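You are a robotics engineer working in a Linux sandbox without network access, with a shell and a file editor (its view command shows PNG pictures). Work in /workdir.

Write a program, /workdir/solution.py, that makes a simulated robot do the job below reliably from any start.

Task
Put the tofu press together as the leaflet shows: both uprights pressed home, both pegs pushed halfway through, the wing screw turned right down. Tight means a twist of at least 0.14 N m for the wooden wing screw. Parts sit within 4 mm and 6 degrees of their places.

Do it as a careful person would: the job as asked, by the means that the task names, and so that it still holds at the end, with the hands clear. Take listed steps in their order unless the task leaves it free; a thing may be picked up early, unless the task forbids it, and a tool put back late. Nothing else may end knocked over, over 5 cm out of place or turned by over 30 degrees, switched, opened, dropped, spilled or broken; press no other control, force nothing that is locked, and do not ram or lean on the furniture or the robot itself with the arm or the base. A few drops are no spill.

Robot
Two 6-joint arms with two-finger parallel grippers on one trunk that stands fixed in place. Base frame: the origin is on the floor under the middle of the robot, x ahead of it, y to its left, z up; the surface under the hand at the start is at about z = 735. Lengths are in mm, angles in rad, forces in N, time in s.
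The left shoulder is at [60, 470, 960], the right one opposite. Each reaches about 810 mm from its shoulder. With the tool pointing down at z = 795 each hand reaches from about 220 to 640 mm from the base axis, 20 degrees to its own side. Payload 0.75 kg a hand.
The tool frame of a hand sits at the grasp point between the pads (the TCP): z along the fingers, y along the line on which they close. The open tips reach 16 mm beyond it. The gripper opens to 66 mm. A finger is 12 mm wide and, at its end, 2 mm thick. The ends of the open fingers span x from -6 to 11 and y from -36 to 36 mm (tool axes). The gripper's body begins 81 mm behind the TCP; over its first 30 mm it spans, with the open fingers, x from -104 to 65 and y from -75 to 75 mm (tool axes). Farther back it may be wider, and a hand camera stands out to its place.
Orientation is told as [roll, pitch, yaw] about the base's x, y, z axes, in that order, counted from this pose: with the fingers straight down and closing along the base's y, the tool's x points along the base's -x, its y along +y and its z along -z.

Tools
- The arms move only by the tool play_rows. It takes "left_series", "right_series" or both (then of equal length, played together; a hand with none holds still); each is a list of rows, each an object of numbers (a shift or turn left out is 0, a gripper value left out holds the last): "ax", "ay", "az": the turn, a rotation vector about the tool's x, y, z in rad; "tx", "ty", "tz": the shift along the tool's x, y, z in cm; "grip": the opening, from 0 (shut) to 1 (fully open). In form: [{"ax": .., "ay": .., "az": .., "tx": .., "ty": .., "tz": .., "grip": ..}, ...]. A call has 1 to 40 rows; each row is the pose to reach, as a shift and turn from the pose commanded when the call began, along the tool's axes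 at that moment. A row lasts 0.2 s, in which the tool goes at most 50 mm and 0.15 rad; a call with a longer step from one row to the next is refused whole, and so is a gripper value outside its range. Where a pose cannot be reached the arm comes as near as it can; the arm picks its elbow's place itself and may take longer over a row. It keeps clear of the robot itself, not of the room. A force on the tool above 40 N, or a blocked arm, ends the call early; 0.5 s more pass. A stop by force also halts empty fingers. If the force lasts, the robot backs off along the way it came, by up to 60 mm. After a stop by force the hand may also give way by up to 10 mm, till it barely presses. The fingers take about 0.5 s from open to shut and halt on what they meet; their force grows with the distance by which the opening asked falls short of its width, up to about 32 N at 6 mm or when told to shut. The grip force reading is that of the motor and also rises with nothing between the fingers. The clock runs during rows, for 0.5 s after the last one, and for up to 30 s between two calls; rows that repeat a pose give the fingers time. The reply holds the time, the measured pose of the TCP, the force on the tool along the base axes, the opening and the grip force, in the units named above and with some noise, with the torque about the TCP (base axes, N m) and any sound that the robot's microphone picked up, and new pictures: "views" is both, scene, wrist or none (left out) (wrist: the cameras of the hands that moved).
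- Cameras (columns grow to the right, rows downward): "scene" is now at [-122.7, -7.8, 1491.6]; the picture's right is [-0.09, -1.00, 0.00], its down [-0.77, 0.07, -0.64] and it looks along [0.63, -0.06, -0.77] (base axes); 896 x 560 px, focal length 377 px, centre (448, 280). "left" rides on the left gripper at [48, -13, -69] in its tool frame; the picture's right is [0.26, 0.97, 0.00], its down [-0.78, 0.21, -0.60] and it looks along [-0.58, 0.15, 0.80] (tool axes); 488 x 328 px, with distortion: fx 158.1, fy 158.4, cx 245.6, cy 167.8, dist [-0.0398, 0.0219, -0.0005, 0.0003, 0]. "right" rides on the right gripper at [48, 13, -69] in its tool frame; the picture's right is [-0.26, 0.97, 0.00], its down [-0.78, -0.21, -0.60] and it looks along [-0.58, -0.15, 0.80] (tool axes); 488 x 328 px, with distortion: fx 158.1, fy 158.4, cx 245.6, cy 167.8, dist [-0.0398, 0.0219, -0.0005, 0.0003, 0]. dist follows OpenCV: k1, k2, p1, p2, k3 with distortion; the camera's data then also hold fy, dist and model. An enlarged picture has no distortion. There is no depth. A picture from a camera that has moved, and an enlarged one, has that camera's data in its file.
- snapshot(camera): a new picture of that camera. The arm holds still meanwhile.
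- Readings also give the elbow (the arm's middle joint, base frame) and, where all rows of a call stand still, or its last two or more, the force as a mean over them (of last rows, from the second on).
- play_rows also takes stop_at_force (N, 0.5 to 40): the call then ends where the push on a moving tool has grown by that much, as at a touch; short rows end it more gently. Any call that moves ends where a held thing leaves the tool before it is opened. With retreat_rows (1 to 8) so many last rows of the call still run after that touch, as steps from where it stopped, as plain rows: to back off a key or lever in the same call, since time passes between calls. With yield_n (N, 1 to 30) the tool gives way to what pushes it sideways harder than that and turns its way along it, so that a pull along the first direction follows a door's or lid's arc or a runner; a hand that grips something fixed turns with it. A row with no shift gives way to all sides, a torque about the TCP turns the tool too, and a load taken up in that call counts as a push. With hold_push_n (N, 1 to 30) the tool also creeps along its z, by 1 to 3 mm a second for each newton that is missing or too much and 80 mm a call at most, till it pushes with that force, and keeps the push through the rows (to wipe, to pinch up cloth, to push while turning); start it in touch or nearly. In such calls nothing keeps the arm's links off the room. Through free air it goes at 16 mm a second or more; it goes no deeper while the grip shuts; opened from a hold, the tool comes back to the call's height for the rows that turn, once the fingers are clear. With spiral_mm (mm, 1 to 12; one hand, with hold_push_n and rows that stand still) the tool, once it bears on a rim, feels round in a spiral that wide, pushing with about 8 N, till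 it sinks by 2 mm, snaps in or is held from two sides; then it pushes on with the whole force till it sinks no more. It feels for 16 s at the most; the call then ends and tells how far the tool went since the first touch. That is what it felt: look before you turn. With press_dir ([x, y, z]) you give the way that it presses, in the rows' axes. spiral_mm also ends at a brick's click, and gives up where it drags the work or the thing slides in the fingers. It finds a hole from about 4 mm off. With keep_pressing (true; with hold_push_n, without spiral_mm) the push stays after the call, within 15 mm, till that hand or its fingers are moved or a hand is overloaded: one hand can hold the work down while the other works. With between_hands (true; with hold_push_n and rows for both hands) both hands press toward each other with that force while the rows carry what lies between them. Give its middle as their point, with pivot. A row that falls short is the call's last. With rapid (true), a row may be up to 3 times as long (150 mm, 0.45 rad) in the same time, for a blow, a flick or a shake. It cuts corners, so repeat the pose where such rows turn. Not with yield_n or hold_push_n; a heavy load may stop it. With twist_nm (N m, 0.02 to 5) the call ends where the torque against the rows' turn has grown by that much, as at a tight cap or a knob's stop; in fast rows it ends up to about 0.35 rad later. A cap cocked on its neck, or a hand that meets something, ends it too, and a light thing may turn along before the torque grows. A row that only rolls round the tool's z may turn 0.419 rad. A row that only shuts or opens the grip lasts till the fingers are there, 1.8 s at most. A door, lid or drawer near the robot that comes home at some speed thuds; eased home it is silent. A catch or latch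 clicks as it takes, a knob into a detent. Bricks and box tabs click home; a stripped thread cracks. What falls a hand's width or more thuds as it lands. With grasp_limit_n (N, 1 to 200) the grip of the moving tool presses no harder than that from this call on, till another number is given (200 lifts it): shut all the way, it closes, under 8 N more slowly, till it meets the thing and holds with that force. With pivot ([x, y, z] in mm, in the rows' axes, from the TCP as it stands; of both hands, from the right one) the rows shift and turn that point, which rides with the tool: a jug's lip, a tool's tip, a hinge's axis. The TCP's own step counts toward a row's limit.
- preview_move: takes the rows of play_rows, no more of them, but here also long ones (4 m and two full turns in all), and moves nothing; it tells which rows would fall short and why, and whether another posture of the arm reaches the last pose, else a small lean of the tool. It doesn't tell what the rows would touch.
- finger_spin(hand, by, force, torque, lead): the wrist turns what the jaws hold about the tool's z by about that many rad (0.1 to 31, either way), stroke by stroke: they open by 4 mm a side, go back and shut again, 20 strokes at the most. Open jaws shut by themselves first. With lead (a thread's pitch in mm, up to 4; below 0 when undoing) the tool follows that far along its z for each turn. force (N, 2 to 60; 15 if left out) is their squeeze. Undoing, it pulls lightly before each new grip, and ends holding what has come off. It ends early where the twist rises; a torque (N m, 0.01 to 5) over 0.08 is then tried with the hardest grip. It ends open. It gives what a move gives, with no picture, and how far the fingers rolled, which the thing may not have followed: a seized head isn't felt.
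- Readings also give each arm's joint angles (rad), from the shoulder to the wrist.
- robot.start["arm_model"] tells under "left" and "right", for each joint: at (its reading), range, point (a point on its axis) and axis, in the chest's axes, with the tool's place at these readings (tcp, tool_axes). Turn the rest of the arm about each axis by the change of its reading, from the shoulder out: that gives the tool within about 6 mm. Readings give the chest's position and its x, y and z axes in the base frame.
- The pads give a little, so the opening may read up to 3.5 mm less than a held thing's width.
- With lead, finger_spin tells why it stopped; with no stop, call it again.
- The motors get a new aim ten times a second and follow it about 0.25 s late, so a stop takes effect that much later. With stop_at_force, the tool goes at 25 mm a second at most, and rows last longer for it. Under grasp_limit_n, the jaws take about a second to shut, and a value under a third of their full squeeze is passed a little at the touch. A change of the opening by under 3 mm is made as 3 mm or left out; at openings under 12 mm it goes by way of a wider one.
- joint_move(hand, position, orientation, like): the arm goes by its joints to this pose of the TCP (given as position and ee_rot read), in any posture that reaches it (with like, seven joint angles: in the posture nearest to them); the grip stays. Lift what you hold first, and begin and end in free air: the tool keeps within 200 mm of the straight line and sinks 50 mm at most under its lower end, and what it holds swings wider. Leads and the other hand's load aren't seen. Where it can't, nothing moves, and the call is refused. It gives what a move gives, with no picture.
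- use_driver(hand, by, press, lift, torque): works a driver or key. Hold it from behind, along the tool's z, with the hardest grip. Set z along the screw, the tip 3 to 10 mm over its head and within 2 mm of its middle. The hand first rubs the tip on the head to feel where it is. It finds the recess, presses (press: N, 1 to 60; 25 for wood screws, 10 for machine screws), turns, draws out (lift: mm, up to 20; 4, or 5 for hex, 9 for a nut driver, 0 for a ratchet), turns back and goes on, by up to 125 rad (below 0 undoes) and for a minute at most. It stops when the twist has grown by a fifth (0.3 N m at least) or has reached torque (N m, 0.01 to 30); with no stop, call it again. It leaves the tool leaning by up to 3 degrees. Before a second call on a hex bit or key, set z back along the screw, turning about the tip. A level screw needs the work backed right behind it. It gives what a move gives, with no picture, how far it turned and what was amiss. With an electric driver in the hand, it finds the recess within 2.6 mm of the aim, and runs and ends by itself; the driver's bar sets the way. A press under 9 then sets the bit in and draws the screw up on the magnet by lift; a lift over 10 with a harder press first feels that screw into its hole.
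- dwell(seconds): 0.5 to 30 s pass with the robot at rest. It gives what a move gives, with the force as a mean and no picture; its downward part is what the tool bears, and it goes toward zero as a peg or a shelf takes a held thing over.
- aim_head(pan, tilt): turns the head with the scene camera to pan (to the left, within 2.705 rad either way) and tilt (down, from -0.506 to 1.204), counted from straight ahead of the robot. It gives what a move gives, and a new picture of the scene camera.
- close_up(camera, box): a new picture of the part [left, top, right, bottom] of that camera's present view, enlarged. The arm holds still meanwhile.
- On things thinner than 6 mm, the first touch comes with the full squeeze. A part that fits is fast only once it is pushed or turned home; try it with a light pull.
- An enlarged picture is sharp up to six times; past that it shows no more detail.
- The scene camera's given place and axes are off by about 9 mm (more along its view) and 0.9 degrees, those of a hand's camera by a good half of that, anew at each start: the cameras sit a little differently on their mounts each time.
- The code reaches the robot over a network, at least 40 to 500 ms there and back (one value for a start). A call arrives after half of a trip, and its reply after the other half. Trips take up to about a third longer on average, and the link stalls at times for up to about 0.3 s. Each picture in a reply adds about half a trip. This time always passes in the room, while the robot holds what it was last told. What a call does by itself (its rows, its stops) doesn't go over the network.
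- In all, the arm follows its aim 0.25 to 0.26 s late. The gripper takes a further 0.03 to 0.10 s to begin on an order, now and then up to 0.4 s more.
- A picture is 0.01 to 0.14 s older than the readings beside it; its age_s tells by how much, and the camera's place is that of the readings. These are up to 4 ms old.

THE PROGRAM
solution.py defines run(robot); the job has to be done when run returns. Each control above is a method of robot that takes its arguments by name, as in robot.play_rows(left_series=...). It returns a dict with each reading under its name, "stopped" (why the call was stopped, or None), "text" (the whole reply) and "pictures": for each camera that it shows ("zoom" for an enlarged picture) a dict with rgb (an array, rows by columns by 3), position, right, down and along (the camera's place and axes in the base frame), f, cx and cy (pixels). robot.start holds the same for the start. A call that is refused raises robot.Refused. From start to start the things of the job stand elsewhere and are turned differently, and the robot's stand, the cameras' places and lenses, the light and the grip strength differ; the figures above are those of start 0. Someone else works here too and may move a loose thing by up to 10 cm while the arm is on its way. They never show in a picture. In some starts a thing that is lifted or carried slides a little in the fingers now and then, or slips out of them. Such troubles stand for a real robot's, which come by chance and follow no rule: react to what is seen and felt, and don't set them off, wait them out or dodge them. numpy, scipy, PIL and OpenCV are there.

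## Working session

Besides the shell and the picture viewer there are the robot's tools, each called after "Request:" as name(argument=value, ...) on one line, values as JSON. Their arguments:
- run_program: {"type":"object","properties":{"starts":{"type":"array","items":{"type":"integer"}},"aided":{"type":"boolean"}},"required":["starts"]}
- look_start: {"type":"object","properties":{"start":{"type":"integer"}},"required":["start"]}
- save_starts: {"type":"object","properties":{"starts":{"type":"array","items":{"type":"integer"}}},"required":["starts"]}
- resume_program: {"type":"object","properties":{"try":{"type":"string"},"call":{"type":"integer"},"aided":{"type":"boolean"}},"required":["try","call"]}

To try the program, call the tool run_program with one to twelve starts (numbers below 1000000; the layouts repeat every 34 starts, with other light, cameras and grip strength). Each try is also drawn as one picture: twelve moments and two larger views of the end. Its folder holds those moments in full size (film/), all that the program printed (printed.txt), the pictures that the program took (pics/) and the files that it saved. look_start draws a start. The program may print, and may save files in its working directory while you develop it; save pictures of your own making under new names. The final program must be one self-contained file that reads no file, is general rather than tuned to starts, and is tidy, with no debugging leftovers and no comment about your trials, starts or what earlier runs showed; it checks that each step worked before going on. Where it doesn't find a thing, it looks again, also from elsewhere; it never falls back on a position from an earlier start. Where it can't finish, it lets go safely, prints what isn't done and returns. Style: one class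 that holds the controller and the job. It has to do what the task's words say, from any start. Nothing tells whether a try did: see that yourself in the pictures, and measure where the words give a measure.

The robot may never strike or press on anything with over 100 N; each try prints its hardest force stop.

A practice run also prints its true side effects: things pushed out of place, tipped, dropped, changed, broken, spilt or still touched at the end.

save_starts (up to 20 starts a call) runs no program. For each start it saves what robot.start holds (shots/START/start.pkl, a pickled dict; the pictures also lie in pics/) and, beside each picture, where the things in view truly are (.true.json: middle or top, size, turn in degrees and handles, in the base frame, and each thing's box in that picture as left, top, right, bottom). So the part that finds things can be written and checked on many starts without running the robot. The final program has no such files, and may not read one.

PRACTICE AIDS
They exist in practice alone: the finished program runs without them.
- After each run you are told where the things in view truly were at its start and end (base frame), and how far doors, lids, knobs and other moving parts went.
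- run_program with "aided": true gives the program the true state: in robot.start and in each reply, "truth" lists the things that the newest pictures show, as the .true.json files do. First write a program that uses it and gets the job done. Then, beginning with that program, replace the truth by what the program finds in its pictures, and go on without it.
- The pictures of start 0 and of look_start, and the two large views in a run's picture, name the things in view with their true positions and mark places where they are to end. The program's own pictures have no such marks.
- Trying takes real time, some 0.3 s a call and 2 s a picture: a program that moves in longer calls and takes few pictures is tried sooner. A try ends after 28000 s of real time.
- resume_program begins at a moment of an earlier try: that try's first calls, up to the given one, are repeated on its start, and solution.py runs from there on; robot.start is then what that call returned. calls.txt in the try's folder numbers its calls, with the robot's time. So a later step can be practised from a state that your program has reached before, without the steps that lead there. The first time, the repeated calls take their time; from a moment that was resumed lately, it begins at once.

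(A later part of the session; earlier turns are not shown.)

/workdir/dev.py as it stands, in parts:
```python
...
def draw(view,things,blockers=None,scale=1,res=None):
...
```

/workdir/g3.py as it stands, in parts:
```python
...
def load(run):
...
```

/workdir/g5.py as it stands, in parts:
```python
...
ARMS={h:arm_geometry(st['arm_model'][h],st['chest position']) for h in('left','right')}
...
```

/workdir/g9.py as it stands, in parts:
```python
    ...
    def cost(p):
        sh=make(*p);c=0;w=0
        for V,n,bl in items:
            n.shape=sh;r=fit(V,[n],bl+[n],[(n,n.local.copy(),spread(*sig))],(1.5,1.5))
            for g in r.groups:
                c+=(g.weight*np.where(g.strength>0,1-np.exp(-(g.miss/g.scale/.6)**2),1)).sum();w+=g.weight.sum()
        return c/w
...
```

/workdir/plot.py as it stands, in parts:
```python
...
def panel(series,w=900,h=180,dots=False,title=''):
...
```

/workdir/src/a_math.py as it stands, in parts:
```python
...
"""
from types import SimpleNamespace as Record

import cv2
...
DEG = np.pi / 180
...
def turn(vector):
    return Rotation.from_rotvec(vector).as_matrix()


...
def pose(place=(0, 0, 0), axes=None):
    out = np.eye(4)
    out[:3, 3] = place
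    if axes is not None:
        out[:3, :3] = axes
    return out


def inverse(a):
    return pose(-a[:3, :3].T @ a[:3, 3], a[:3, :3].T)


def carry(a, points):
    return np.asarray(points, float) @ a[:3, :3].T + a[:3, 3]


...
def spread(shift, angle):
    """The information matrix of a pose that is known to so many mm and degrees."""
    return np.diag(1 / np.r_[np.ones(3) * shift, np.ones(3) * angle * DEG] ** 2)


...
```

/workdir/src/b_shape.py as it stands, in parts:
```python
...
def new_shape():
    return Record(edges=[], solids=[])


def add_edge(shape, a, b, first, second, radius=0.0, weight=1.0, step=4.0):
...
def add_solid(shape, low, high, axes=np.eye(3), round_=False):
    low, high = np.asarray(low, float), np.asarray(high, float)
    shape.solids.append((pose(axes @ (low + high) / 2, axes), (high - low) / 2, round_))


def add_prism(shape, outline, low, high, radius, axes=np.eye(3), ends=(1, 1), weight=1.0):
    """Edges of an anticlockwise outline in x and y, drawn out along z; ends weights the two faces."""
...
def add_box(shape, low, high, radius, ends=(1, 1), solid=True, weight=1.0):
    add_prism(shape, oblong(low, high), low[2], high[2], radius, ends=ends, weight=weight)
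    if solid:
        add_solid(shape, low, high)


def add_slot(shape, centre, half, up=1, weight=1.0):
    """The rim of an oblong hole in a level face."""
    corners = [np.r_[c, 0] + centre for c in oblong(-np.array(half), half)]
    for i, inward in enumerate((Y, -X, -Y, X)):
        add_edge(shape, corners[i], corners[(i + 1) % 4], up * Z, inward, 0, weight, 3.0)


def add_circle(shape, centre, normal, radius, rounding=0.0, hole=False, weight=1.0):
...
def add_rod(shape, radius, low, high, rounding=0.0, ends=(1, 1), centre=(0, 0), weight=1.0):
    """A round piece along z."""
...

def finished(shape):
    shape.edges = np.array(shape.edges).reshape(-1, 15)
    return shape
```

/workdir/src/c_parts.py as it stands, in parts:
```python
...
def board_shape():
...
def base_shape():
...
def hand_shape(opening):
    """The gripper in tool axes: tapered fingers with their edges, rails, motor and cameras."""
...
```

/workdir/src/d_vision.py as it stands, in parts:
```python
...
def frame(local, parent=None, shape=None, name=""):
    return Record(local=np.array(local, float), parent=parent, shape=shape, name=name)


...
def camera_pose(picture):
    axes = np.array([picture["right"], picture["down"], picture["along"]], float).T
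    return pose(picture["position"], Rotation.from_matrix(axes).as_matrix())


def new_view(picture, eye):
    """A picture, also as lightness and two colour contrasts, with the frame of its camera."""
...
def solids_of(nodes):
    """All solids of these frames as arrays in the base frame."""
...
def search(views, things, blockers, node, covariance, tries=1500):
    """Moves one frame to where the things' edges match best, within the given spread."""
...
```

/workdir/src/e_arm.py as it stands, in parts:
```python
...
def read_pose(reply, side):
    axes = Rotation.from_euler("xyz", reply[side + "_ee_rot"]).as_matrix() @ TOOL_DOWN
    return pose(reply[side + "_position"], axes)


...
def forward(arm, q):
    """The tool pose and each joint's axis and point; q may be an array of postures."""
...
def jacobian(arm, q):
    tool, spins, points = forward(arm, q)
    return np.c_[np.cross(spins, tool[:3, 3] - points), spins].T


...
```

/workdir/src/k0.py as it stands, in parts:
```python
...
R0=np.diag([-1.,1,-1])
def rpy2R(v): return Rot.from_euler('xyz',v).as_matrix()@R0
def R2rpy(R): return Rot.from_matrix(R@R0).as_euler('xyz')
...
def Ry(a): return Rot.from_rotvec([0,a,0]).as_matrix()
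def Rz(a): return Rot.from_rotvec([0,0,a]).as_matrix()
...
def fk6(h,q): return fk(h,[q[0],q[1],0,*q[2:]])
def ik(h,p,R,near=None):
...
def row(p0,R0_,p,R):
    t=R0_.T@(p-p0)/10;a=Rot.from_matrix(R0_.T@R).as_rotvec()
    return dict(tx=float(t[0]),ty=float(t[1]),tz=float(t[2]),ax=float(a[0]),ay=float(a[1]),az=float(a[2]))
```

Request:
run_program(starts=[1])

```text
start 1: the program ran to its end; ended at 314 s after 182 calls; force stops 0; side effects: none; picture: runs/009_start1/film.png
truly, at the start (base frame, mm): long mould side middle [625.0, 320.0, 780.0], turned -90.0 degrees; short mould side middle [510.0, 320.0, 777.0], turned -90.0 degrees; locking peg middle [385.0, -180.0, 761.0], turned -90.0 degrees; long mould side middle [570.0, 320.0, 780.0], turned -90.0 degrees; short mould side middle [455.0, 320.0, 777.0], turned -90.0 degrees; locking peg middle [385.0, -235.0, 761.0], turned -90.0 degrees; pressing plate middle [505.0, -225.0, 766.0], turned -90.0 degrees; pressure block middle [353.0, -425.0, 775.0], turned 56.0 degrees; press beam middle [618.0, -285.0, 759.0], turned -90.0 degrees; press upright middle [413.0, 408.0, 760.0], turned 80.0 degrees; press upright middle [322.0, 255.0, 760.0], turned -176.0 degrees; wooden wing screw middle [500.0, -353.0, 762.0], turned 33.0 degrees; tofu press board middle [490.0, 20.0, 753.0], turned -90.0 degrees; tofu press base middle [540.0, 20.0, 759.0], turned -90.0 degrees; four-dot tile middle [400.0, 710.0, 740.0], turned -1.0 degrees; four-bamboo tile middle [431.0, 710.0, 740.0], turned -1.0 degrees
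truly, at the end (base frame, mm): long mould side middle [625.0, 320.0, 780.0], turned -90.0 degrees; short mould side middle [510.0, 320.0, 777.0], turned -90.0 degrees; locking peg middle [385.0, -180.0, 761.0], turned -90.0 degrees; long mould side middle [570.0, 320.0, 780.0], turned -90.0 degrees; short mould side middle [455.0, 320.0, 777.0], turned -90.0 degrees; locking peg middle [385.0, -235.0, 761.0], turned -90.0 degrees; pressing plate middle [505.0, -225.0, 766.0], turned -90.0 degrees; pressure block middle [353.0, -425.0, 775.0], turned 56.0 degrees; press beam middle [618.0, -285.0, 759.0], turned -90.0 degrees; press upright middle [413.0, 408.0, 760.0], turned 80.0 degrees; press upright middle [322.0, 255.0, 760.0], turned -176.0 degrees; wooden wing screw middle [500.0, -353.0, 762.0], turned 33.0 degrees; tofu press base middle [540.0, 20.0, 759.0], turned -90.0 degrees; tofu press board middle [490.0, 20.0, 753.0], turned -90.0 degrees; tofu press leaflet middle [803.0, 19.0, 868.0], turned -92.0 degrees; six-dot tile middle [309.0, 710.0, 740.0], turned -1.0 degrees
```

```bash
cd /workdir; cat > an3.py <<'E'
import sys,pickle,numpy as np,cv2
sys.path.insert(0,'src');from k0 import *;from plot import *
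L=pickle.load(open(sys.argv[1],'rb'))
qc=np.array([l[1] for l in L]);
qr=np.array([ik('right',l[2]['right_position'],rpy2R(l[2]['right_ee_rot'])) for l in L])
qj=np.array([np.delete(l[2]['right_joint angles'],2) for l in L])
print(qc[0],np.abs(qr-qj).max(0))
tag=np.array([{'':0,'d':1,'z':2}[l[0]] for l in L])
ims=[panel([(qj[:,j]-qc[:,j])*1e3,(qc[:,j]-qc[0,j])*1e2,tag*1.+((qj[:,j]-qc[:,j])*1e3).min()-3],w=1400,h=170,title=f'j{j}') for j in range(6)]
cv2.imwrite('m.png',np.vstack(ims))
E
python3 an3.py runs/009_start1/log.pkl
```

```text
[ 0.72745934  0.5424016   1.38023079  0.0033      0.5189642  -0.00480871] [0.00188154 0.00222094 0.00345754 0.00519915 0.00435237 0.00548036]
```

View /workdir/m.png

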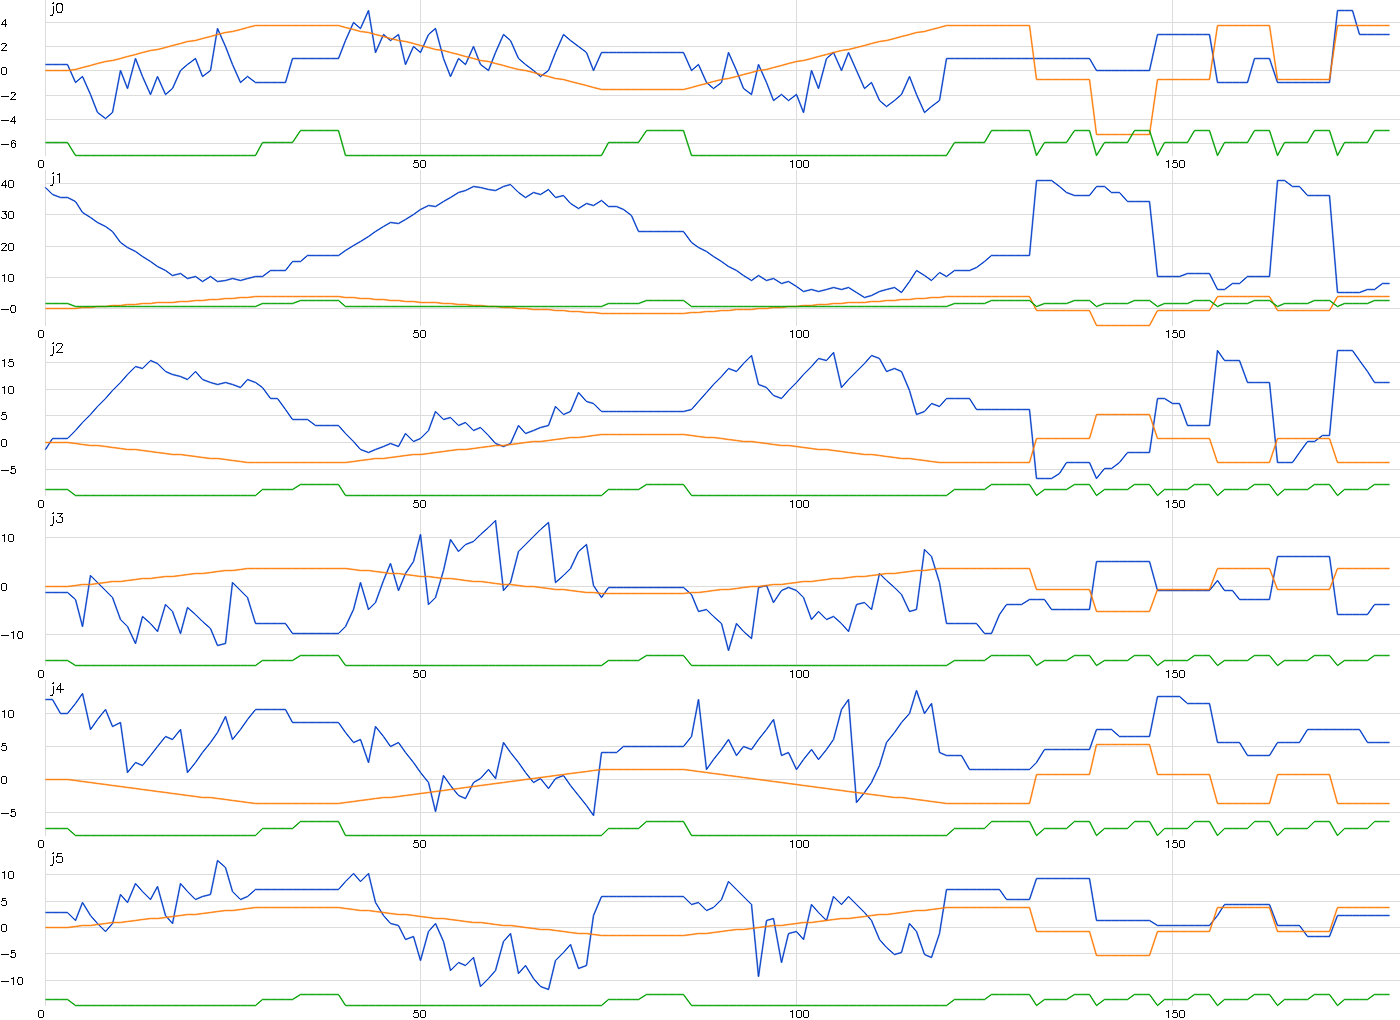

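```bash
cd /workdir; cat >> an3.py <<'E'
pc=np.array([fk6('right',q)[0] for q in qc]);pr=np.array([l[2]['right_position'] for l in L]);pj=np.array([fk6('right',q)[0] for q in qj])
ims=[panel([(qj[:,j]-qc[:,j])*1e3,(qr[:,j]-qc[:,j])*1e3],w=1400,h=120,title=f'j{j}') for j in range(6)]
ims+=[panel([pj[:,k]-pc[:,k],pr[:,k]-pc[:,k]],w=1400,h=120,title='xyz'[k]) for k in range(3)]
cv2.imwrite('m.png',np.vstack(ims))
for l in L[4:12]: print(l[2]['right_position'],l[2]['right_ee_rot'],l[2]['right_joint angles'],l[2]['right_wrist_force'],l[2]['right_wrist_torque'])
print(L[6][2]['text'])
E
python3 an3.py runs/009_start1/log.pkl; cat g5.py g6.py
```

```text
[ 0.72745934  0.5424016   1.38023079  0.0033      0.5189642  -0.00480871] [0.00188154 0.00222094 0.00345754 0.00519915 0.00435237 0.00548036]
[517.5, -62.2, 907.0] [0.002, -0.654, 0.726] [0.728, 0.578, 0.0, 1.381, 0.002, 0.529, -0.002] [7.1, 6.1, -3.9] [0.05, 0.09, -0.03]
[516.6, -61.1, 907.3] [0.0, -0.655, 0.728] [0.73, 0.576, 0.0, 1.381, -0.002, 0.529, 0.003] [0.3, 0.3, -4.4] [0.21, -0.12, -0.03]
[516.8, -59.8, 908.7] [0.014, -0.663, 0.716] [0.73, 0.576, 0.0, 1.381, 0.01, 0.522, 0.002] [7.8, 6.1, -1.8] [-0.23, 0.11, 0.01]
[516.8, -59.7, 909.0] [0.014, -0.663, 0.716] [0.73, 0.576, 0.0, 1.381, 0.01, 0.522, 0.002] [2.8, 2.3, -4.2] [0.07, -0.15, 0.01]
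[516.2, -58.8, 909.4] [0.014, -0.663, 0.717] [0.731, 0.576, 0.0, 1.381, 0.01, 0.522, 0.002] [-0.3, -0.9, -2.3] [0.12, 0.01, 0.02]
[516.2, -57.4, 909.8] [0.017, -0.669, 0.714] [0.733, 0.576, 0.0, 1.381, 0.01, 0.518, 0.005] [1.8, 0.7, -1.0] [-0.19, 0.18, 0.02]
[514.7, -55.8, 910.3] [0.018, -0.67, 0.714] [0.738, 0.574, 0.0, 1.381, 0.007, 0.517, 0.012] [-0.5, -1.5, -2.3] [-0.06, 0.22, -0.03]
[515.8, -54.5, 911.5] [0.019, -0.679, 0.714] [0.738, 0.574, 0.0, 1.381, 0.007, 0.508, 0.012] [1.3, 0.9, -0.1] [-0.16, 0.15, 0.06]
time_s: 14.1
left_position: [300.7, 599.6, 1044.4]
left_ee_rot: [-0.007, 0.014, 0.0]
left_wrist_force: [5.7, 2.8, 0.1]
left_wrist_torque: [0.01, -0.18, 0.05]
left_finger_gap: 65.9
left_grasp_force: 0.0
left_joint angles: [-0.494, -0.271, 0.0, 1.911, -0.002, 1.518, -0.494]
left_elbow: [40.1, 459.0, 1265.0]
right_position: [516.8, -59.8, 908.7]
right_ee_rot: [0.014, -0.663, 0.716]
right_wrist_force: [7.8, 6.1, -1.8]
right_wrist_torque: [-0.23, 0.11, 0.01]
right_finger_gap: 65.9
right_grasp_force: 0.2
right_joint angles: [0.73, 0.576, 0.0, 1.381, 0.01, 0.522, 0.002]
right_elbow: [219.0, -327.9, 1178.9]
right joints allow a turn about the tool's z of: [2.967, -2.967]
chest position: [0.0, 0.0, 959.9]
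chest axes: [[1.0, 0.0, 0.0], [0.0, 1.0, 0.0], [0.0, 0.0, 1.0]]
head pan, tilt: [0.161, 0.784]
from g3 import *
def undist(p):
    K=np.array([[p['f'],0,p['cx']-.5],[0,p['fy'],p['cy']-.5],[0,0,1]]);f=p['f']*1.5;K2=np.array([[f,0,365.5],[0,f,245.5],[0,0,1]])
    m=cv2.initUndistortRectifyMap(K,np.array(p['dist']),None,K2,(732,492),cv2.CV_32FC2)[0]
    return dict(p,rgb=cv2.remap(p['rgb'],m,None,cv2.INTER_CUBIC),f=f,cx=366,cy=246)
st=pickle.load(open('shots/0/start.pkl','rb'))
ARMS={h:arm_geometry(st['arm_model'][h],st['chest position']) for h in('left','right')}
if __name__=='__main__':
  run=sys.argv[1]
  B,T,log=pickle.load(open(f'runs/{run}/log.pkl','rb'))
  V,eye,th,parts=load(run);th=th+[p for p in parts if p.name in('pressing plate','press beam','pressure block')]
  out=[];ims=[]
  for h in('right','left'):
    arm=ARMS[h];D=np.zeros(6);n=0
    for k,r in log:
        if k!=h: continue
        P=read_pose(r,h);q=backward(arm,P)[0];pic=r['pictures'][h];M=inverse(P)@camera_pose(pic)
        J=jacobian(arm,q);P0=forward(arm,q+D)[0]
        hand=frame(P0,shape=hand_shape(66));cam=frame(M,hand,name=h);v=new_view(undist(pic),cam)
        sg=np.array([.3,.3,.3,1,1,1])*DEG*(2.5 if n<2 else 1.2);C=J@np.diag(sg**2)@J.T+np.diag([6,6,6,1e-4,1e-4,1e-4])
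        search([v],th,th+[hand],hand,C)
        res=fit([v],th,th+[hand],[(hand,P0,spread(20,5))],(6,4,2.5,1.5,1.2))
        sh=res.share(*th);dq=backward(arm,hand.local)[0]-q
        if sh>.6: n+=1;D=D+(dq-D)/n;D[3:]=np.clip(D[3:],-.08,.08)
        out.append(dict(h=h,q=q,P=P,M=M,cam=world(cam),cov=res.covariance,share=sh,F=r[h+'_wrist_force'],T=r[h+'_wrist_torque']))
        if len(out)%6==0: print(h,round(sh,2),int(res.matched(*th)),gap(P,hand.local)*[1,1,1,57,57,57],np.sqrt(np.diag(res.covariance))*[1,1,1,57,57,57],M[:3,3])
        if len(out) in(1,9,50,60): ims.append(draw(v,th,th+[hand]))
  pickle.dump(out,open(f'cal_{run}.pkl','wb'));tile(ims,2);print(np.array([o['share'] for o in out]))
from g5 import *
from scipy.optimize import least_squares
from plot import *
def torques(arm,q):
    tool,sp,pt=forward(arm,q)
    ms=[(1,(pt[1]+pt[2])/2,1.0),(2,(pt[2]+pt[3])/2,1.0),(5,carry(tool,[-15,0,-125]),0.9)]
    t=np.zeros(6)
    for j0,c,m in ms:
        for j in range(j0+1): t[j]+=sp[j]@np.cross(c-pt[j],-9.81*m*Z)/1000
    return t
rows=[]
for run in('008_start18','008_start1'):
  out=pickle.load(open(f'cal_{run}.pkl','rb'))
  for h in('right','left'):
    arm=ARMS[h];O=[o for o in out if o['h']==h and o['share']>.45]
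    M0=O[0]['M'].copy();M0[:3,3]=np.mean([o['M'][:3,3] for o in O],0)
    TAU=np.array([torques(arm,o['q']) for o in O])
    for mode in range(4):
        def model(x,i):
            d=x[6:12].copy()
            if mode>=1: d+=x[12:18]*TAU[i]
            if mode>=2: d+=x[18:24]*np.tanh(TAU[i]/.03)
            P=forward(arm,O[i]['q']+d)[0]
            if mode>=3: P=nudge(P,np.r_[x[24:27],0,0,0])
            return P@nudge(M0,x[:6])
        def f(x):
            r=[gap(model(x,i),O[i]['cam'])/[.7,.7,.7,.003,.003,.003] for i in range(len(O))]
            return np.r_[np.ravel(r),x/np.r_[[6]*3,[.01]*3,[.05]*18,[5]*3]]
        s=least_squares(f,np.zeros(27),loss='soft_l1');x=s.x
        r=np.array([gap(model(x,i),O[i]['cam']) for i in range(len(O))])
        print(run,h,mode,'rms',r.std(0)*[1,1,1,57,57,57])
        if mode>=2: print('  mount',x[:6]*[1,1,1,57,57,57],'off',x[6:12]*57,'\n  flex',x[12:18]*57,'lash',x[18:24]*57,x[24:])
    Mt=nudge(M0,x[:6]);dq=np.array([backward(arm,shifted(o['cam']@inverse(Mt),-x[24:]))[0]-o['q'] for o in O])*57.3
    rows.append(np.hstack([panel([(TAU[:,j] if j else np.array([o['q'][0] for o in O]),dq[:,j])],280,220,dots=True,title=f'{h} {j}') for j in range(6)]))
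cv2.imwrite('m.png',np.vstack(rows))
```

View /workdir/m.png

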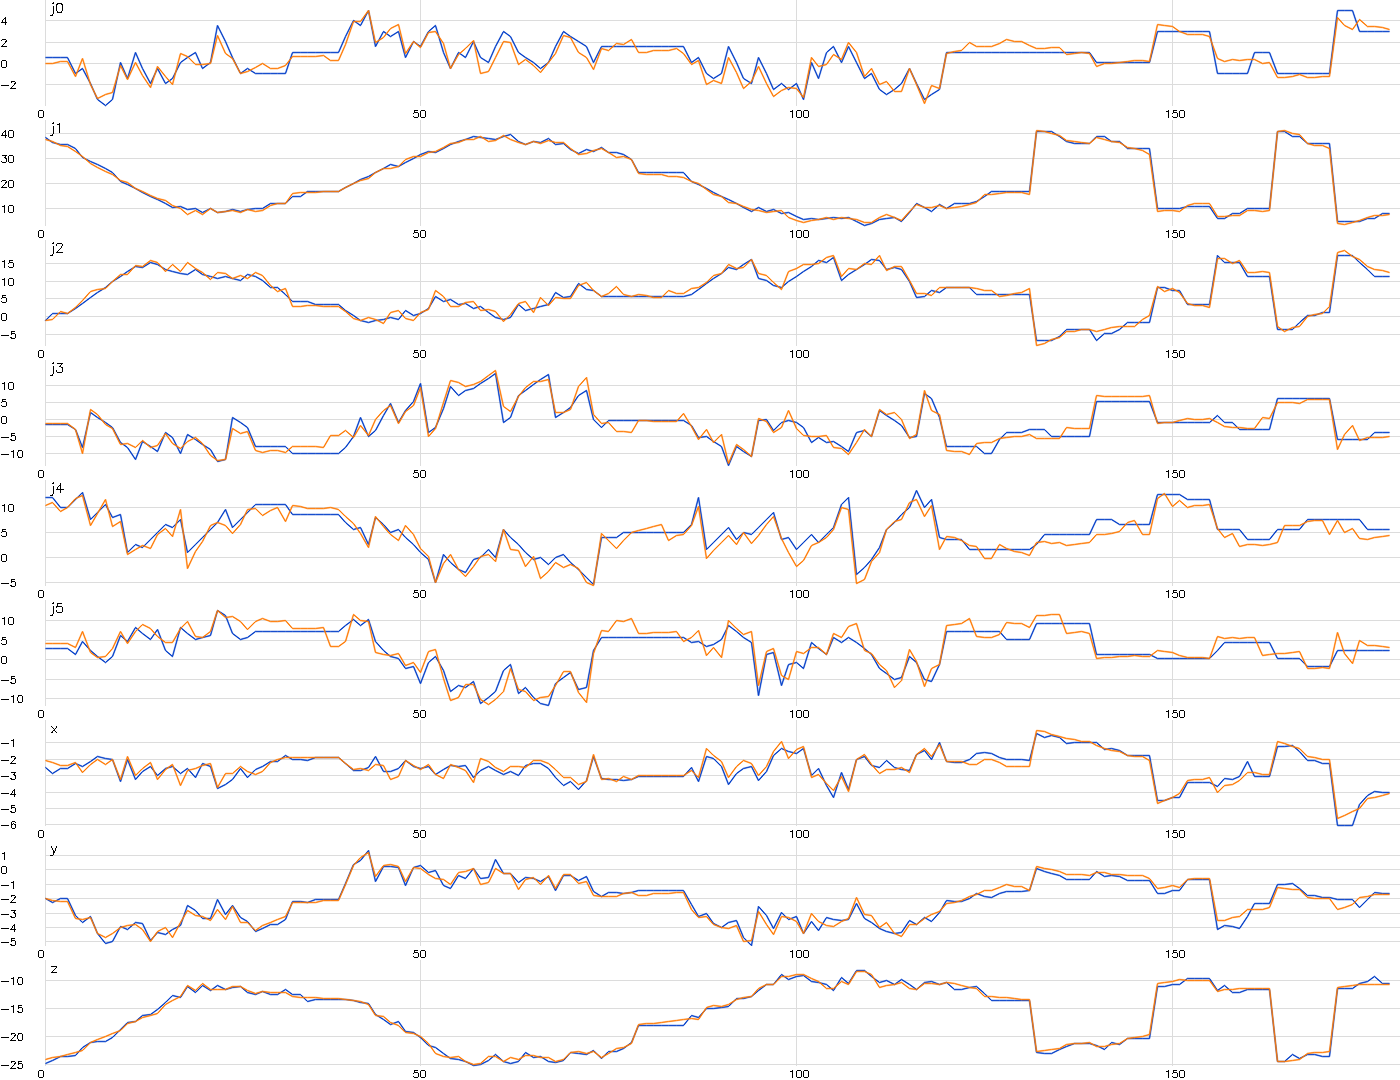

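```bash
cd /workdir; cat > solution.py <<'E'
import numpy as np,sys,os,pickle,time
sys.path.insert(0,'/workdir/src')
from k0 import *
def run(robot):
    log=[];h='right';B=np.array([540,20,0.])
    robot.joint_move(hand='left',position=[300,600,1050],orientation=[0,0,0])
    p=np.array([500.,-40,850]);R=Rz(.73)@Ry(-.5)@R0
    r=robot.joint_move(hand=h,position=p.tolist(),orientation=R2rpy(R).tolist())
    q=ik(h,p,R);S=[p,R]
    def go(qn,n=2,tag=''):
        p2,R2=fk6(h,qn);r=robot.play_rows(right_series=[row(*S,p2,R2)]*n);S[:]=p2,R2
        z=robot.close_up(camera=h,box=[60,100,428,328])
        log.append((tag,qn.copy(),r,z))
    st=np.array([1,1,-1,1,-1,1])*.0015
    for d,n in((1,22),(-1,22)):
        for i in range(n): q=q+d*st;go(q)
        for i in range(3): go(q,tag='z')
    pickle.dump(log,open('log.pkl','wb'))
E
```

```text
(no output)
```

Request:
run_program(starts=[1])

```text
start 1: the program ran to its end; ended at 74 s after 102 calls; force stops 0; side effects: none; picture: runs/010_start1/film.png
truly, at the start (base frame, mm): long mould side middle [625.0, 320.0, 780.0], turned -90.0 degrees; short mould side middle [510.0, 320.0, 777.0], turned -90.0 degrees; locking peg middle [385.0, -180.0, 761.0], turned -90.0 degrees; long mould side middle [570.0, 320.0, 780.0], turned -90.0 degrees; short mould side middle [455.0, 320.0, 777.0], turned -90.0 degrees; locking peg middle [385.0, -235.0, 761.0], turned -90.0 degrees; pressing plate middle [505.0, -225.0, 766.0], turned -90.0 degrees; pressure block middle [353.0, -425.0, 775.0], turned 56.0 degrees; press beam middle [618.0, -285.0, 759.0], turned -90.0 degrees; press upright middle [413.0, 408.0, 760.0], turned 80.0 degrees; press upright middle [322.0, 255.0, 760.0], turned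 -176.0 degrees; wooden wing screw middle [500.0, -353.0, 762.0], turned 33.0 degrees; tofu press board middle [490.0, 20.0, 753.0], turned -90.0 degrees; tofu press base middle [540.0, 20.0, 759.0], turned -90.0 degrees; four-dot tile middle [400.0, 710.0, 740.0], turned -1.0 degrees; four-bamboo tile middle [431.0, 710.0, 740.0], turned -1.0 degrees
truly, at the end (base frame, mm): long mould side middle [625.0, 320.0, 780.0], turned -90.0 degrees; short mould side middle [510.0, 320.0, 777.0], turned -90.0 degrees; locking peg middle [385.0, -180.0, 761.0], turned -90.0 degrees; long mould side middle [570.0, 320.0, 780.0], turned -90.0 degrees; short mould side middle [455.0, 320.0, 777.0], turned -90.0 degrees; locking peg middle [385.0, -235.0, 761.0], turned -90.0 degrees; pressing plate middle [505.0, -225.0, 766.0], turned -90.0 degrees; pressure block middle [353.0, -425.0, 775.0], turned 56.0 degrees; press beam middle [618.0, -285.0, 759.0], turned -90.0 degrees; press upright middle [413.0, 408.0, 760.0], turned 80.0 degrees; press upright middle [322.0, 255.0, 760.0], turned -176.0 degrees; wooden wing screw middle [500.0, -353.0, 762.0], turned 33.0 degrees; tofu press base middle [540.0, 20.0, 759.0], turned -90.0 degrees; tofu press board middle [490.0, 20.0, 753.0], turned -90.0 degrees; tofu press leaflet middle [803.0, 19.0, 868.0], turned -92.0 degrees; six-dot tile middle [309.0, 710.0, 740.0], turned -1.0 degrees
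```

```bash
cd /workdir; cat > an4.py <<'E'
from g5 import *
from plot import *
L=pickle.load(open('runs/010_start1/log.pkl','rb'));arm=ARMS['right']
K=pose([540,20,771]);base=frame(K,shape=base_shape());board=frame(K,shape=board_shape());th=[base,board]
C=[];G=[];P=[];D=None
for tag,q,r,z in L:
    pic=z['pictures']['zoom'];g=camera_pose(pic);hand=frame(read_pose(r,'right'),shape=hand_shape(66))
    e0=g if D is None else g@D
    eye=frame(e0,name='right');v=new_view(pic,eye)
    hand.local=e0@inverse(pose([47.5+1,12.2-2.7,-68.5+1],(inverse(hand.local)@g)[:3,:3]))
    if D is None:
        J=jacobian(arm,q);search([v],[base],th+[hand],eye,np.diag([100,100,100,.002,.002,.002]),6000)
    res=fit([v],[base],th+[hand],[(eye,eye.local.copy(),spread(20,5))],(6,4,2.5,1.5,1.2,1) if D is None else (2.5,1.5,1.2,1,1))
    if D is None: print(res.share(base),np.sqrt(np.diag(res.covariance))*[1,1,1,57,57,57]);im=draw(v,[base],th+[hand],1.5)
    D=inverse(g)@eye.local;C.append(eye.local.copy());G.append(g);P.append(read_pose(r,'right'))
M=inverse(P[0])@G[0];C=[c@inverse(M) for c in C];G=[g@inverse(M) for g in G];Q=[forward(arm,l[1])[0] for l in L]
d=lambda A:np.array([gap(q,a) for q,a in zip(Q,A)])*[1,1,1,1e3,1e3,1e3]
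c,g,p=d(C),d(G),d(P);c-=(c-p).mean(0);g-=(g-p).mean(0)
print('vision-read',(c-p).std(0),'vision-given',(c-g).std(0),'given-read',(g-p).std(0))
cv2.imwrite('m.png',np.vstack([panel([p[:,k],g[:,k],c[:,k]],w=900,h=150,title='x y z rx ry rz'.split()[k]+' blue read, orange given cam, green vision') for k in range(6)]+[cv2.copyMakeBorder(im[:400],0,0,0,900-im.shape[1],0)]))
E
python3 an4.py
```

```text
0.8560700091227137 [0.36 0.49 0.82 0.1  0.21 0.13]
vision-read [0.14 0.12 0.35 0.91 2.05 1.44] vision-given [0.14 0.15 0.39 0.61 2.2  1.19] given-read [0.15 0.17 0.16 0.6  0.66 0.63]
```

View /workdir/m.png

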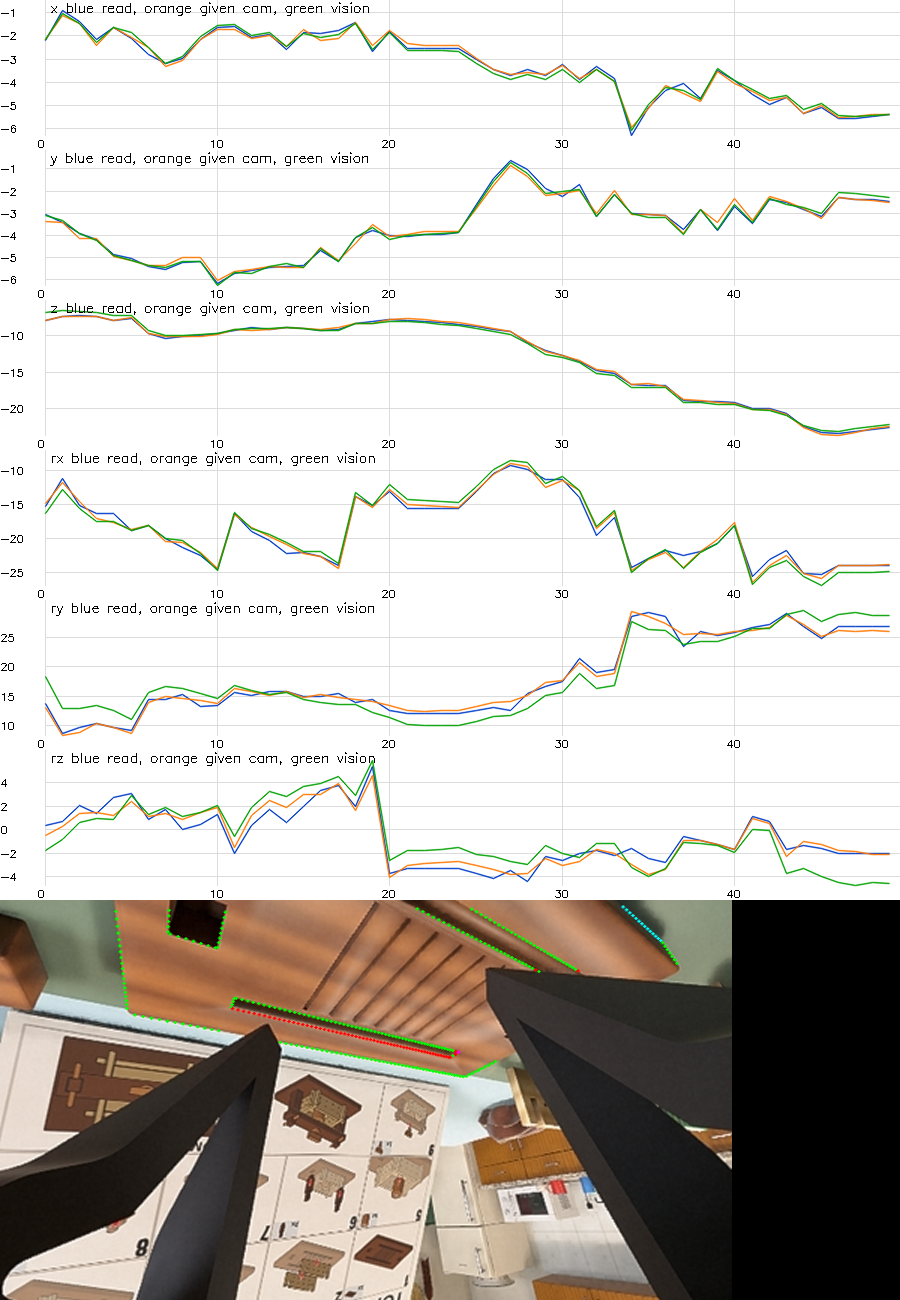

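```bash
cd /workdir
python3 - <<'E'
import re
s=open('src/b_shape.py').read()
s=s[:s.index('def finished(shape):')]+'''def finished(shape):
    """Adds the corners of each solid and a net of points over the shape's skin."""
    shape.edges = np.array(shape.edges).reshape(-1, 15)
    shape.hulls, skin = [], [np.zeros((0, 3))]
    for place, half, round_ in shape.solids:
        counts = np.clip(np.ceil(half / 7), 1, 12).astype(int) + 1
        net = np.stack(np.meshgrid(*(np.linspace(-1, 1, n) for n in counts)), -1).reshape(-1, 3)
        net = net[np.abs(net).max(1) == 1]
        hull = net[np.abs(net).min(1) == 1]
        if round_:
            ring = [(np.cos(a), np.sin(a)) for a in np.arange(12) * np.pi / 6]
            net = np.array([(*r, z) for z in np.linspace(-1, 1, counts[2]) for r in ring])
            hull = net[np.abs(net[:, 2]) == 1]
        shape.hulls.append(carry(place, hull * half))
        skin.append(carry(place, net * half))
    shape.skin = np.vstack(skin)
    return shape
'''
open('src/b_shape.py','w').write(s)
s=open('src/a_math.py').read()
s=s.replace("from types import SimpleNamespace as Record\n","from functools import lru_cache\nfrom types import SimpleNamespace as Record\n")
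open('src/a_math.py','w').write(s)
E
cat > src/c_parts.py <<'E'


# ---------------------------------------------------------------- the kit
# Kit axes: the origin is the middle of the base's top, x away from the robot, y along the base.

SURFACE, BOARD_TOP, TABLE_TOP = 735.0, -24.0, -36.0
GROOVE_X, NOTCH_Y, POST_Y = 50.3, 65.0, 108.0
SIDE_AXES = np.array([Y, Z, X]).T


def board_shape():
    """The board with its racks, sockets and rails."""
    s = new_shape()
    add_box(s, (-220, -450, TABLE_TOP), (120, 450, BOARD_TOP), 0.5, ends=(0, 0.25), solid=False)
    add_solid(s, (-220, -450, TABLE_TOP), (120, 450, BOARD_TOP))
    for y in (375, 270):
        add_box(s, (-191.8, y - 19.8, BOARD_TOP), (-148.2, y + 19.8, -12), 0, ends=(0, 0.3), weight=0.5)
        add_slot(s, (-170, y, -12), (12.8, 9.8))
    for x in (-179, -131):
        add_box(s, (x - 4, -270, BOARD_TOP), (x + 4, -185, -14), 0, ends=(0, 0.3), weight=0.3)
    for x in (-85, -30, 30, 85):
        for near in (x - 13.5, x + 5.5):
            add_solid(s, (near, 275, BOARD_TOP), (near + 8, 325, -8))
    add_rod(s, 19, BOARD_TOP, 0, ends=(0, 1), centre=(-138, -380), weight=0.3)
    add_circle(s, (-138, -380, 0), Z, 9.5, hole=True, weight=0.5)
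    return finished(s)


def table_shape():
    """The table, with room for the leaflet and for what else lies behind and beside the board."""
    s = new_shape()
    add_solid(s, (-600, -900, TABLE_TOP - 40), (600, 900, TABLE_TOP))
    add_solid(s, (165, -240, TABLE_TOP), (330, 240, 240))
    add_solid(s, (140, -700, TABLE_TOP), (500, 700, 10))
    add_solid(s, (-600, 560, TABLE_TOP), (500, 900, 10))
    return finished(s)


def base_shape():
    s = new_shape()
    add_box(s, (-85, -135, BOARD_TOP), (85, 135, 0), 3, ends=(0.2, 1))
    for k in (-1, 1):
        add_slot(s, (GROOVE_X * k, 0, 0), (5.3, 85.6), weight=0.5)
        add_slot(s, (0, POST_Y * k, 0), (12.3, 9.3), weight=2)
    return finished(s)


def side_shape(half, height, notch, floor, holes, rows):
    """A mould side: thickness along x, length along y, its notches open toward +z."""
    s = new_shape()
    low, high = -height / 2, height / 2
    cuts = [notch + 5.4, notch - 5.4, -notch + 5.4, -notch - 5.4]
    outline = [(-half, low), (half, low), (half, high)]
    for a, b in (cuts[:2], cuts[2:]):
        outline += [(a, high), (a, floor), (b, floor), (b, high)]
    add_prism(s, outline + [(-half, high)], -5, 5, 0.0, SIDE_AXES)
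    add_solid(s, (-5, -half, low), (5, half, floor))
    for a, b in ((cuts[0], half), (cuts[2], cuts[1]), (-half, cuts[3])):
        add_solid(s, (-5, a, low), (5, b, high))
    for y in holes:
        for z in rows:
            for k in (-1, 1):
                add_circle(s, (5 * k, y, z), k * X, 2, hole=True, weight=0.4)
    return finished(s)


def plate_shape():
    s = new_shape()
    add_box(s, (-43, -58, -19), (43, 58, -9.3), 0.9, ends=(0.5, 1))
    add_rod(s, 10.8, -9.3, 19, 1.0, ends=(0, 0.5), weight=0.6)
    return finished(s)


def block_shape():
    s = new_shape()
    add_rod(s, 22, -28, 28, 2.5, ends=(0, 1))
    add_circle(s, (0, 0, -28), -Z, 22, 1.5)
    add_circle(s, (0, 0, 28), Z, 11.1, hole=True)
    add_circle(s, (0, 0, -28), -Z, 12.7, hole=True)
    return finished(s)


def upright_shape():
    s = new_shape()
    add_box(s, (-16, -13, -50.5), (16, 13, 23), 2.0)
    add_box(s, (-12, -9, -71), (12, 9, -50.5), 1.75, ends=(1, 0))
    add_box(s, (-12, -9, 23), (12, 9, 71), 2.0, ends=(0, 1))
    for k in (-1, 1):
        add_circle(s, (12 * k, 0, 52.2), k * X, 4.5, hole=True, weight=1.5)
    return finished(s)


def beam_shape():
    s = new_shape()
    add_box(s, (-22, -130, -12), (22, 130, 12), 2.25)
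    for k in (-1, 1):
        add_circle(s, (0, 0, 12 * k), k * Z, 9.5, hole=True)
        for y in (-POST_Y, POST_Y):
            add_slot(s, (0, y, 12 * k), (12.6, 9.7), k)
    return finished(s)


def peg_shape():
    s = new_shape()
    add_rod(s, 4, -35, 35, ends=(0, 0))
    add_rod(s, 2.8, -40, 40, ends=(0, 0), weight=0)
    for k in (-1, 1):
        add_circle(s, (0, 0, 40 * k), k * Z, 2.8)
    return finished(s)


def screw_shape():
    s = new_shape()
    add_box(s, (-7.5, -27, 16.75), (7.5, 27, 35.5), 3.75)
    add_rod(s, 8, 9.25, 16.75, ends=(0, 0), weight=0.5)
    add_rod(s, 14, -0.75, 9.25, 1.0)
    add_rod(s, 9.1, -21, -0.75, ends=(0, 0), weight=0.3)
    add_rod(s, 7, -30, -21, ends=(0, 0))
    add_rod(s, 5, -35.5, -30, ends=(0, 0), weight=0)
    add_circle(s, (0, 0, -35.5), -Z, 5)
    return finished(s)


# ---------------------------------------------------------------- the robot's own shapes

FULL_OPENING = 66.0
PAD = np.array([3.5, 0.0, 8.0])


def finger_section(z, opening):
    """A finger's extent at z in tool axes: lowest and highest x, inner and outer y."""
    back = 16 - z
    return (-1.3 - 0.346 * back, 8.3 + 0.21 * back, opening / 2 + 0.06 + 0.092 * back,
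            opening / 2 + min(2.7 + 0.406 * back, 28))


@lru_cache(maxsize=None)
def hand_shape(opening):
    """The gripper in tool axes. Its edges are the fingers' outline as the hand's camera sees it;
    its balls (middle and radius) enclose it, with more room the farther they are from the tips."""
    s, balls = new_shape(), []
    for k in (-1, 1):
        levels = (16, 11, 5, -2, -10, -22, -36, -56)
        for top, bottom in zip(levels, levels[1:]):
            low, high, _, outer = finger_section(0.3 * top + 0.7 * bottom, opening)
            inner = finger_section(top, opening)[2]
            add_solid(s, (low, min(k * inner, k * outer), bottom), (high, max(k * inner, k * outer), top))
        middle = k * (opening / 2 + 18)
        add_solid(s, (-26, middle - 10, -77), (24, middle + 10, -56))
        for i, j, first, second in ((0, 2, -X, -k * Y), (1, 3, X, k * Y)):
            ends = [finger_section(z, opening) for z in (16, -22)]
            add_edge(s, *[(e[i], k * e[j], z) for e, z in zip(ends, (16, -22))], first, second, step=2)
        low, high, inner, _ = finger_section(16, opening)
        add_edge(s, (low, k * inner, 16), (high, k * inner, 16), -k * Y, Z, step=1.2)
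        for z in (14.4, 12, 9, 5.5, 1.5, -3.5, -10, -17, -25, -35, -47, -64):
            low, high, inner, outer = finger_section(max(z, -56), opening)
            radius = (outer - inner) / 2
            balls += [(x, k * (inner + outer) / 2, z, radius * (1.1 if z > 0 else 1.25))
                      for x in np.linspace(low + 0.8 * radius, high - 0.8 * radius, 3 if z > -30 else 2)]
    add_solid(s, (-23, -76, -103), (23, 76, -77))
    add_solid(s, (-42, -26, -200), (24, 26, -103))
    add_solid(s, (-118, -24, -145), (-42, 24, -98))
    add_solid(s, (20, -32, -104), (65, 32, -79))
    balls += [(x, y, -90, 21) for x in (-11, 11) for y in np.linspace(-64, 64, 6)]
    balls += [(-8, 0, z, 42) for z in (-130, -165, -200)] + [(x, 0, -121, 36) for x in (-60, -96)]
    balls += [(50, y, -91, 24) for y in (-16, 16)]
    s.balls = np.array(balls)
    return finished(s)


def link_shape(radius, span):
    s = new_shape()
    add_solid(s, (-radius, -radius, -radius), (radius, radius, span + 0.5 * radius), round_=True)
    return finished(s)


def trunk_shape(shoulders):
    s = new_shape()
    add_solid(s, (-400, -700, 780), (140, 700, 915))
    for x, y, z in shoulders:
        add_solid(s, (x - 100, y - 100, 780), (x + 100, y + 100, z - 25), round_=True)
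    return finished(s)
E
cat > src/f_plan.py <<'E'


# ---------------------------------------------------------------- room to move, and ways to hold

def clearance(points, radii, solids, cap=30.0):
    """How far balls at points (any leading axes) stay from the solids, up to cap."""
    flat = np.asarray(points, np.float32).reshape(-1, 3)
    radii = np.broadcast_to(radii, np.shape(points)[:-1]).reshape(-1)
    out = np.full(len(flat), cap, np.float32)
    if not len(flat):
        return out.reshape(np.shape(points)[:-1])
    x, y, z = np.ascontiguousarray(flat.T)
    room = radii + np.float32(cap)
    bounds = np.einsum("nij,nj->ni", np.abs(solids.axes), solids.half)
    low, high = flat.min(0) - room.max(), flat.max(0) + room.max()
    for k in np.nonzero(((solids.centre + bounds > low) & (solids.centre - bounds < high)).all(1))[0]:
        centre, bound = solids.centre[k].astype(np.float32), bounds[k].astype(np.float32)
        near = np.nonzero(np.abs(z - centre[2]) - room < bound[2])[0]
        near = near[np.abs(y[near] - centre[1]) - room[near] < bound[1]]
        near = near[np.abs(x[near] - centre[0]) - room[near] < bound[0]]
        local = (flat[near] - centre) @ solids.axes[k]
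        over = np.abs(local) - solids.half[k]
        if solids.round[k]:
            over[:, 0], over[:, 1] = np.hypot(local[:, 0], local[:, 1]) - solids.half[k, 0], -1e3
        distance = np.linalg.norm(np.maximum(over, 0), axis=1) + np.minimum(over.max(1), 0)
        out[near] = np.minimum(out[near], distance - radii[near])
    return out.reshape(np.shape(points)[:-1])


def carry_all(poses, points):
    return points @ np.swapaxes(poses[..., :3, :3], -1, -2) + poses[..., None, :3, 3]


def hand_room(tools, openings, solids, cap=8.0):
    """The least clearance of the hand at each of these tool poses, with its opening there."""
    shut = hand_shape(0).balls
    spacing = np.outer(np.sign(shut[:, 1]) * (shut[:, 2] > -80), Y) / 2
    balls = shut[:, :3] + np.asarray(openings, float)[..., None, None] * spacing
    return clearance(carry_all(tools, balls), shut[:, 3], solids, cap).min(-1)


def backed(tools, distance):
    """Tool poses drawn back along their own fingers."""
    return tools @ pose(-distance * Z)


def round_pinches(levels, width, cost):
    return [((0, 0, z), turn(a * Z) @ X, width, cost(z)) for z in levels for a in np.arange(12) * np.pi / 12]


def new_kind(name, shape, pinches, rests, twins=2):
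    """A kind of part. A pinch is the middle between the pads, the line on which they close, the
    width and a cost; a rest is a turn in which it may lie; twins counts its like turns about z."""
    tools, widths, plays, costs = [], [], [], []
    for point, axis, width, cost, *play in pinches:
        start = Z if abs(axis[2]) < 0.5 else X
        for y in (np.array(axis), -np.array(axis)):
            for z in turn(np.arange(24)[:, None] * np.pi / 12 * y) @ start:
                axes = np.c_[np.cross(y, z), y, z]
                tools.append(pose(point - axes @ PAD, axes))
                widths.append(width)
                plays.append(min(play[0] if play else 16.0, FULL_OPENING - width))
                costs.append(cost)
    tools, widths, plays, costs = (np.array(v, float) for v in (tools, widths, plays, costs))
    solids = solids_of([frame(pose(), shape=shape)])
    way_in = np.stack([backed(tools, d) for d in (0, 12, 25)], 1)
    keep = ((hand_room(way_in, (widths + plays)[:, None], solids).min(1) > 0.4)
            & (hand_room(tools, widths + 1.5, solids) > -0.2))
    return Record(name=name, shape=shape, rests=[turn(np.array(r, float) * DEG) if np.ndim(r) == 1 else r
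                                                 for r in rests],
                  grasps=tools[keep], widths=widths[keep], openings=(widths + plays)[keep], costs=costs[keep],
                  twins=np.array([pose(axes=turn(2 * np.pi * k / twins * Z)) for k in range(twins)]))


def tilted(rolls, tilts):
    """Rests of a part that is first rolled about its z and then tipped over, in degrees."""
    return [turn(t * DEG * Y) @ turn(r * DEG * Z) for r in rolls for t in tilts]


def kinds_of_part():
    long_pinches = [((0, y, z), X, 10, abs(y) / 60 + (z < 20)) for y in (-48, -25, 0, 25, 48) for z in (21, -21)]
    long_pinches += [((0, 76 * k, z), X, 10, 1.8) for k in (-1, 1) for z in (20, -14)]
    long_pinches += [((0, 77.7 * k, 23), Y, 14.6, 5.0, 5.0) for k in (-1, 1)]
    short_pinches = [((0, y, z), X, 10, abs(y) / 50 + (z > 0)) for y in (-32, -16, 0, 16, 32) for z in (-18, 18)]
    short_pinches += [((0, 54 * k, -17), X, 10, 1.3) for k in (-1, 1)]
    short_pinches += [((0, 62.8 * k, 20), Y, 14.3, 6.0, 5.0) for k in (-1, 1)]
    plate_pinches = round_pinches([9], 21.6, lambda z: 0)
    plate_pinches += [((x, y, -14), Z, 9.7, 3) for x, y in ((32, 0), (-32, 0), (0, 47), (0, -47))]
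    upright_pinches = [((0, 0, z), axis, width, abs(z + 5) / 50) for z in (-38, -22, -6, 10)
                       for axis, width in ((X, 32), (Y, 26))]
    upright_pinches += [((0, 0, z), axis, width, z / 60) for z in (38, 60) for axis, width in ((X, 24), (Y, 18))]
    beam_pinches = [((0, y, 2 * (axis is X)), axis, width, abs(y) / 30) for y in (-75, -50, -25, 0, 25, 50, 75)
                    for axis, width in ((X, 44), (Z, 24))]
    screw_pinches = [((0, y, 27), X, 15, abs(y) / 20) for y in (-15, 0, 15)] + [((0, 0, 27), Y, 54, 1.5)]
    screw_pinches += round_pinches([4.3], 28, lambda z: 1.0) + round_pinches([-12], 18.2, lambda z: 0.5)
    side_rests = [(0, 0, 0), (0, 90, 0), (180, 0, 0)]
    return Record(
        long=new_kind("long side", side_shape(85, 66, NOTCH_Y, 3, (-45, -15, 15, 45), (9, -13)),
                      long_pinches, side_rests),
        short=new_kind("short side", side_shape(70, 60, GROOVE_X, -1, (-30, -10, 10, 30), (-6, 16)),
                       short_pinches, side_rests),
        plate=new_kind("plate", plate_shape(), plate_pinches, [(0, 0, 0)] + tilted([0], [138]) + tilted([90], [149])),
        block=new_kind("block", block_shape(), round_pinches([-14, 0, 15], 44, lambda z: abs(z) / 40),
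                       tilted([0], [0, 90, 180]), 24),
        upright=new_kind("upright", upright_shape(), upright_pinches,
                         tilted([90], [0, 78, 90, 102]) + tilted([0], [78, 90, 102])),
        beam=new_kind("beam", beam_shape(), beam_pinches, [(0, 0, 0), (0, 90, 0)]),
        peg=new_kind("peg", peg_shape(), round_pinches([-29, -10, 10, 29], 8, lambda z: 0), tilted([0], [90]), 24),
        screw=new_kind("wing screw", screw_shape(), screw_pinches,
                       tilted([0], [88, 103]) + tilted([-25, 25], [115]) + tilted([-60, 60, 90], [125])
                       + tilted([0], [180]), 24))
E
sed -i 's/\[a-e\]_\*/[a-g]_*/' dev.py
python3 - <<'E'
exec(open('/workdir/dev.py').read())
t=time.time();K=kinds_of_part();print(time.time()-t)
for k,v in vars(K).items(): print(k,len(v.grasps),len(v.shape.skin),len(v.shape.edges),np.unique(v.widths,return_counts=True))
print(len(hand_shape(0).balls))
E
```

```text
1.1545231342315674
long 442 296 490 (array([10.]), array([442]))
short 438 256 458 (array([10.]), array([438]))
plate 388 208 257 (array([ 9.7, 21.6]), array([124, 264]))
block 1728 60 155 (array([44.]), array([1728]))
upright 452 142 284 (array([18., 24., 26., 32.]), array([ 60,  62, 164, 166]))
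beam 386 162 502 (array([24., 44.]), array([184, 202]))
peg 2304 156 118 (array([8.]), array([2304]))
screw 848 174 184 (array([15. , 18.2, 28. , 54. ]), array([102, 336, 362,  48]))
85
```

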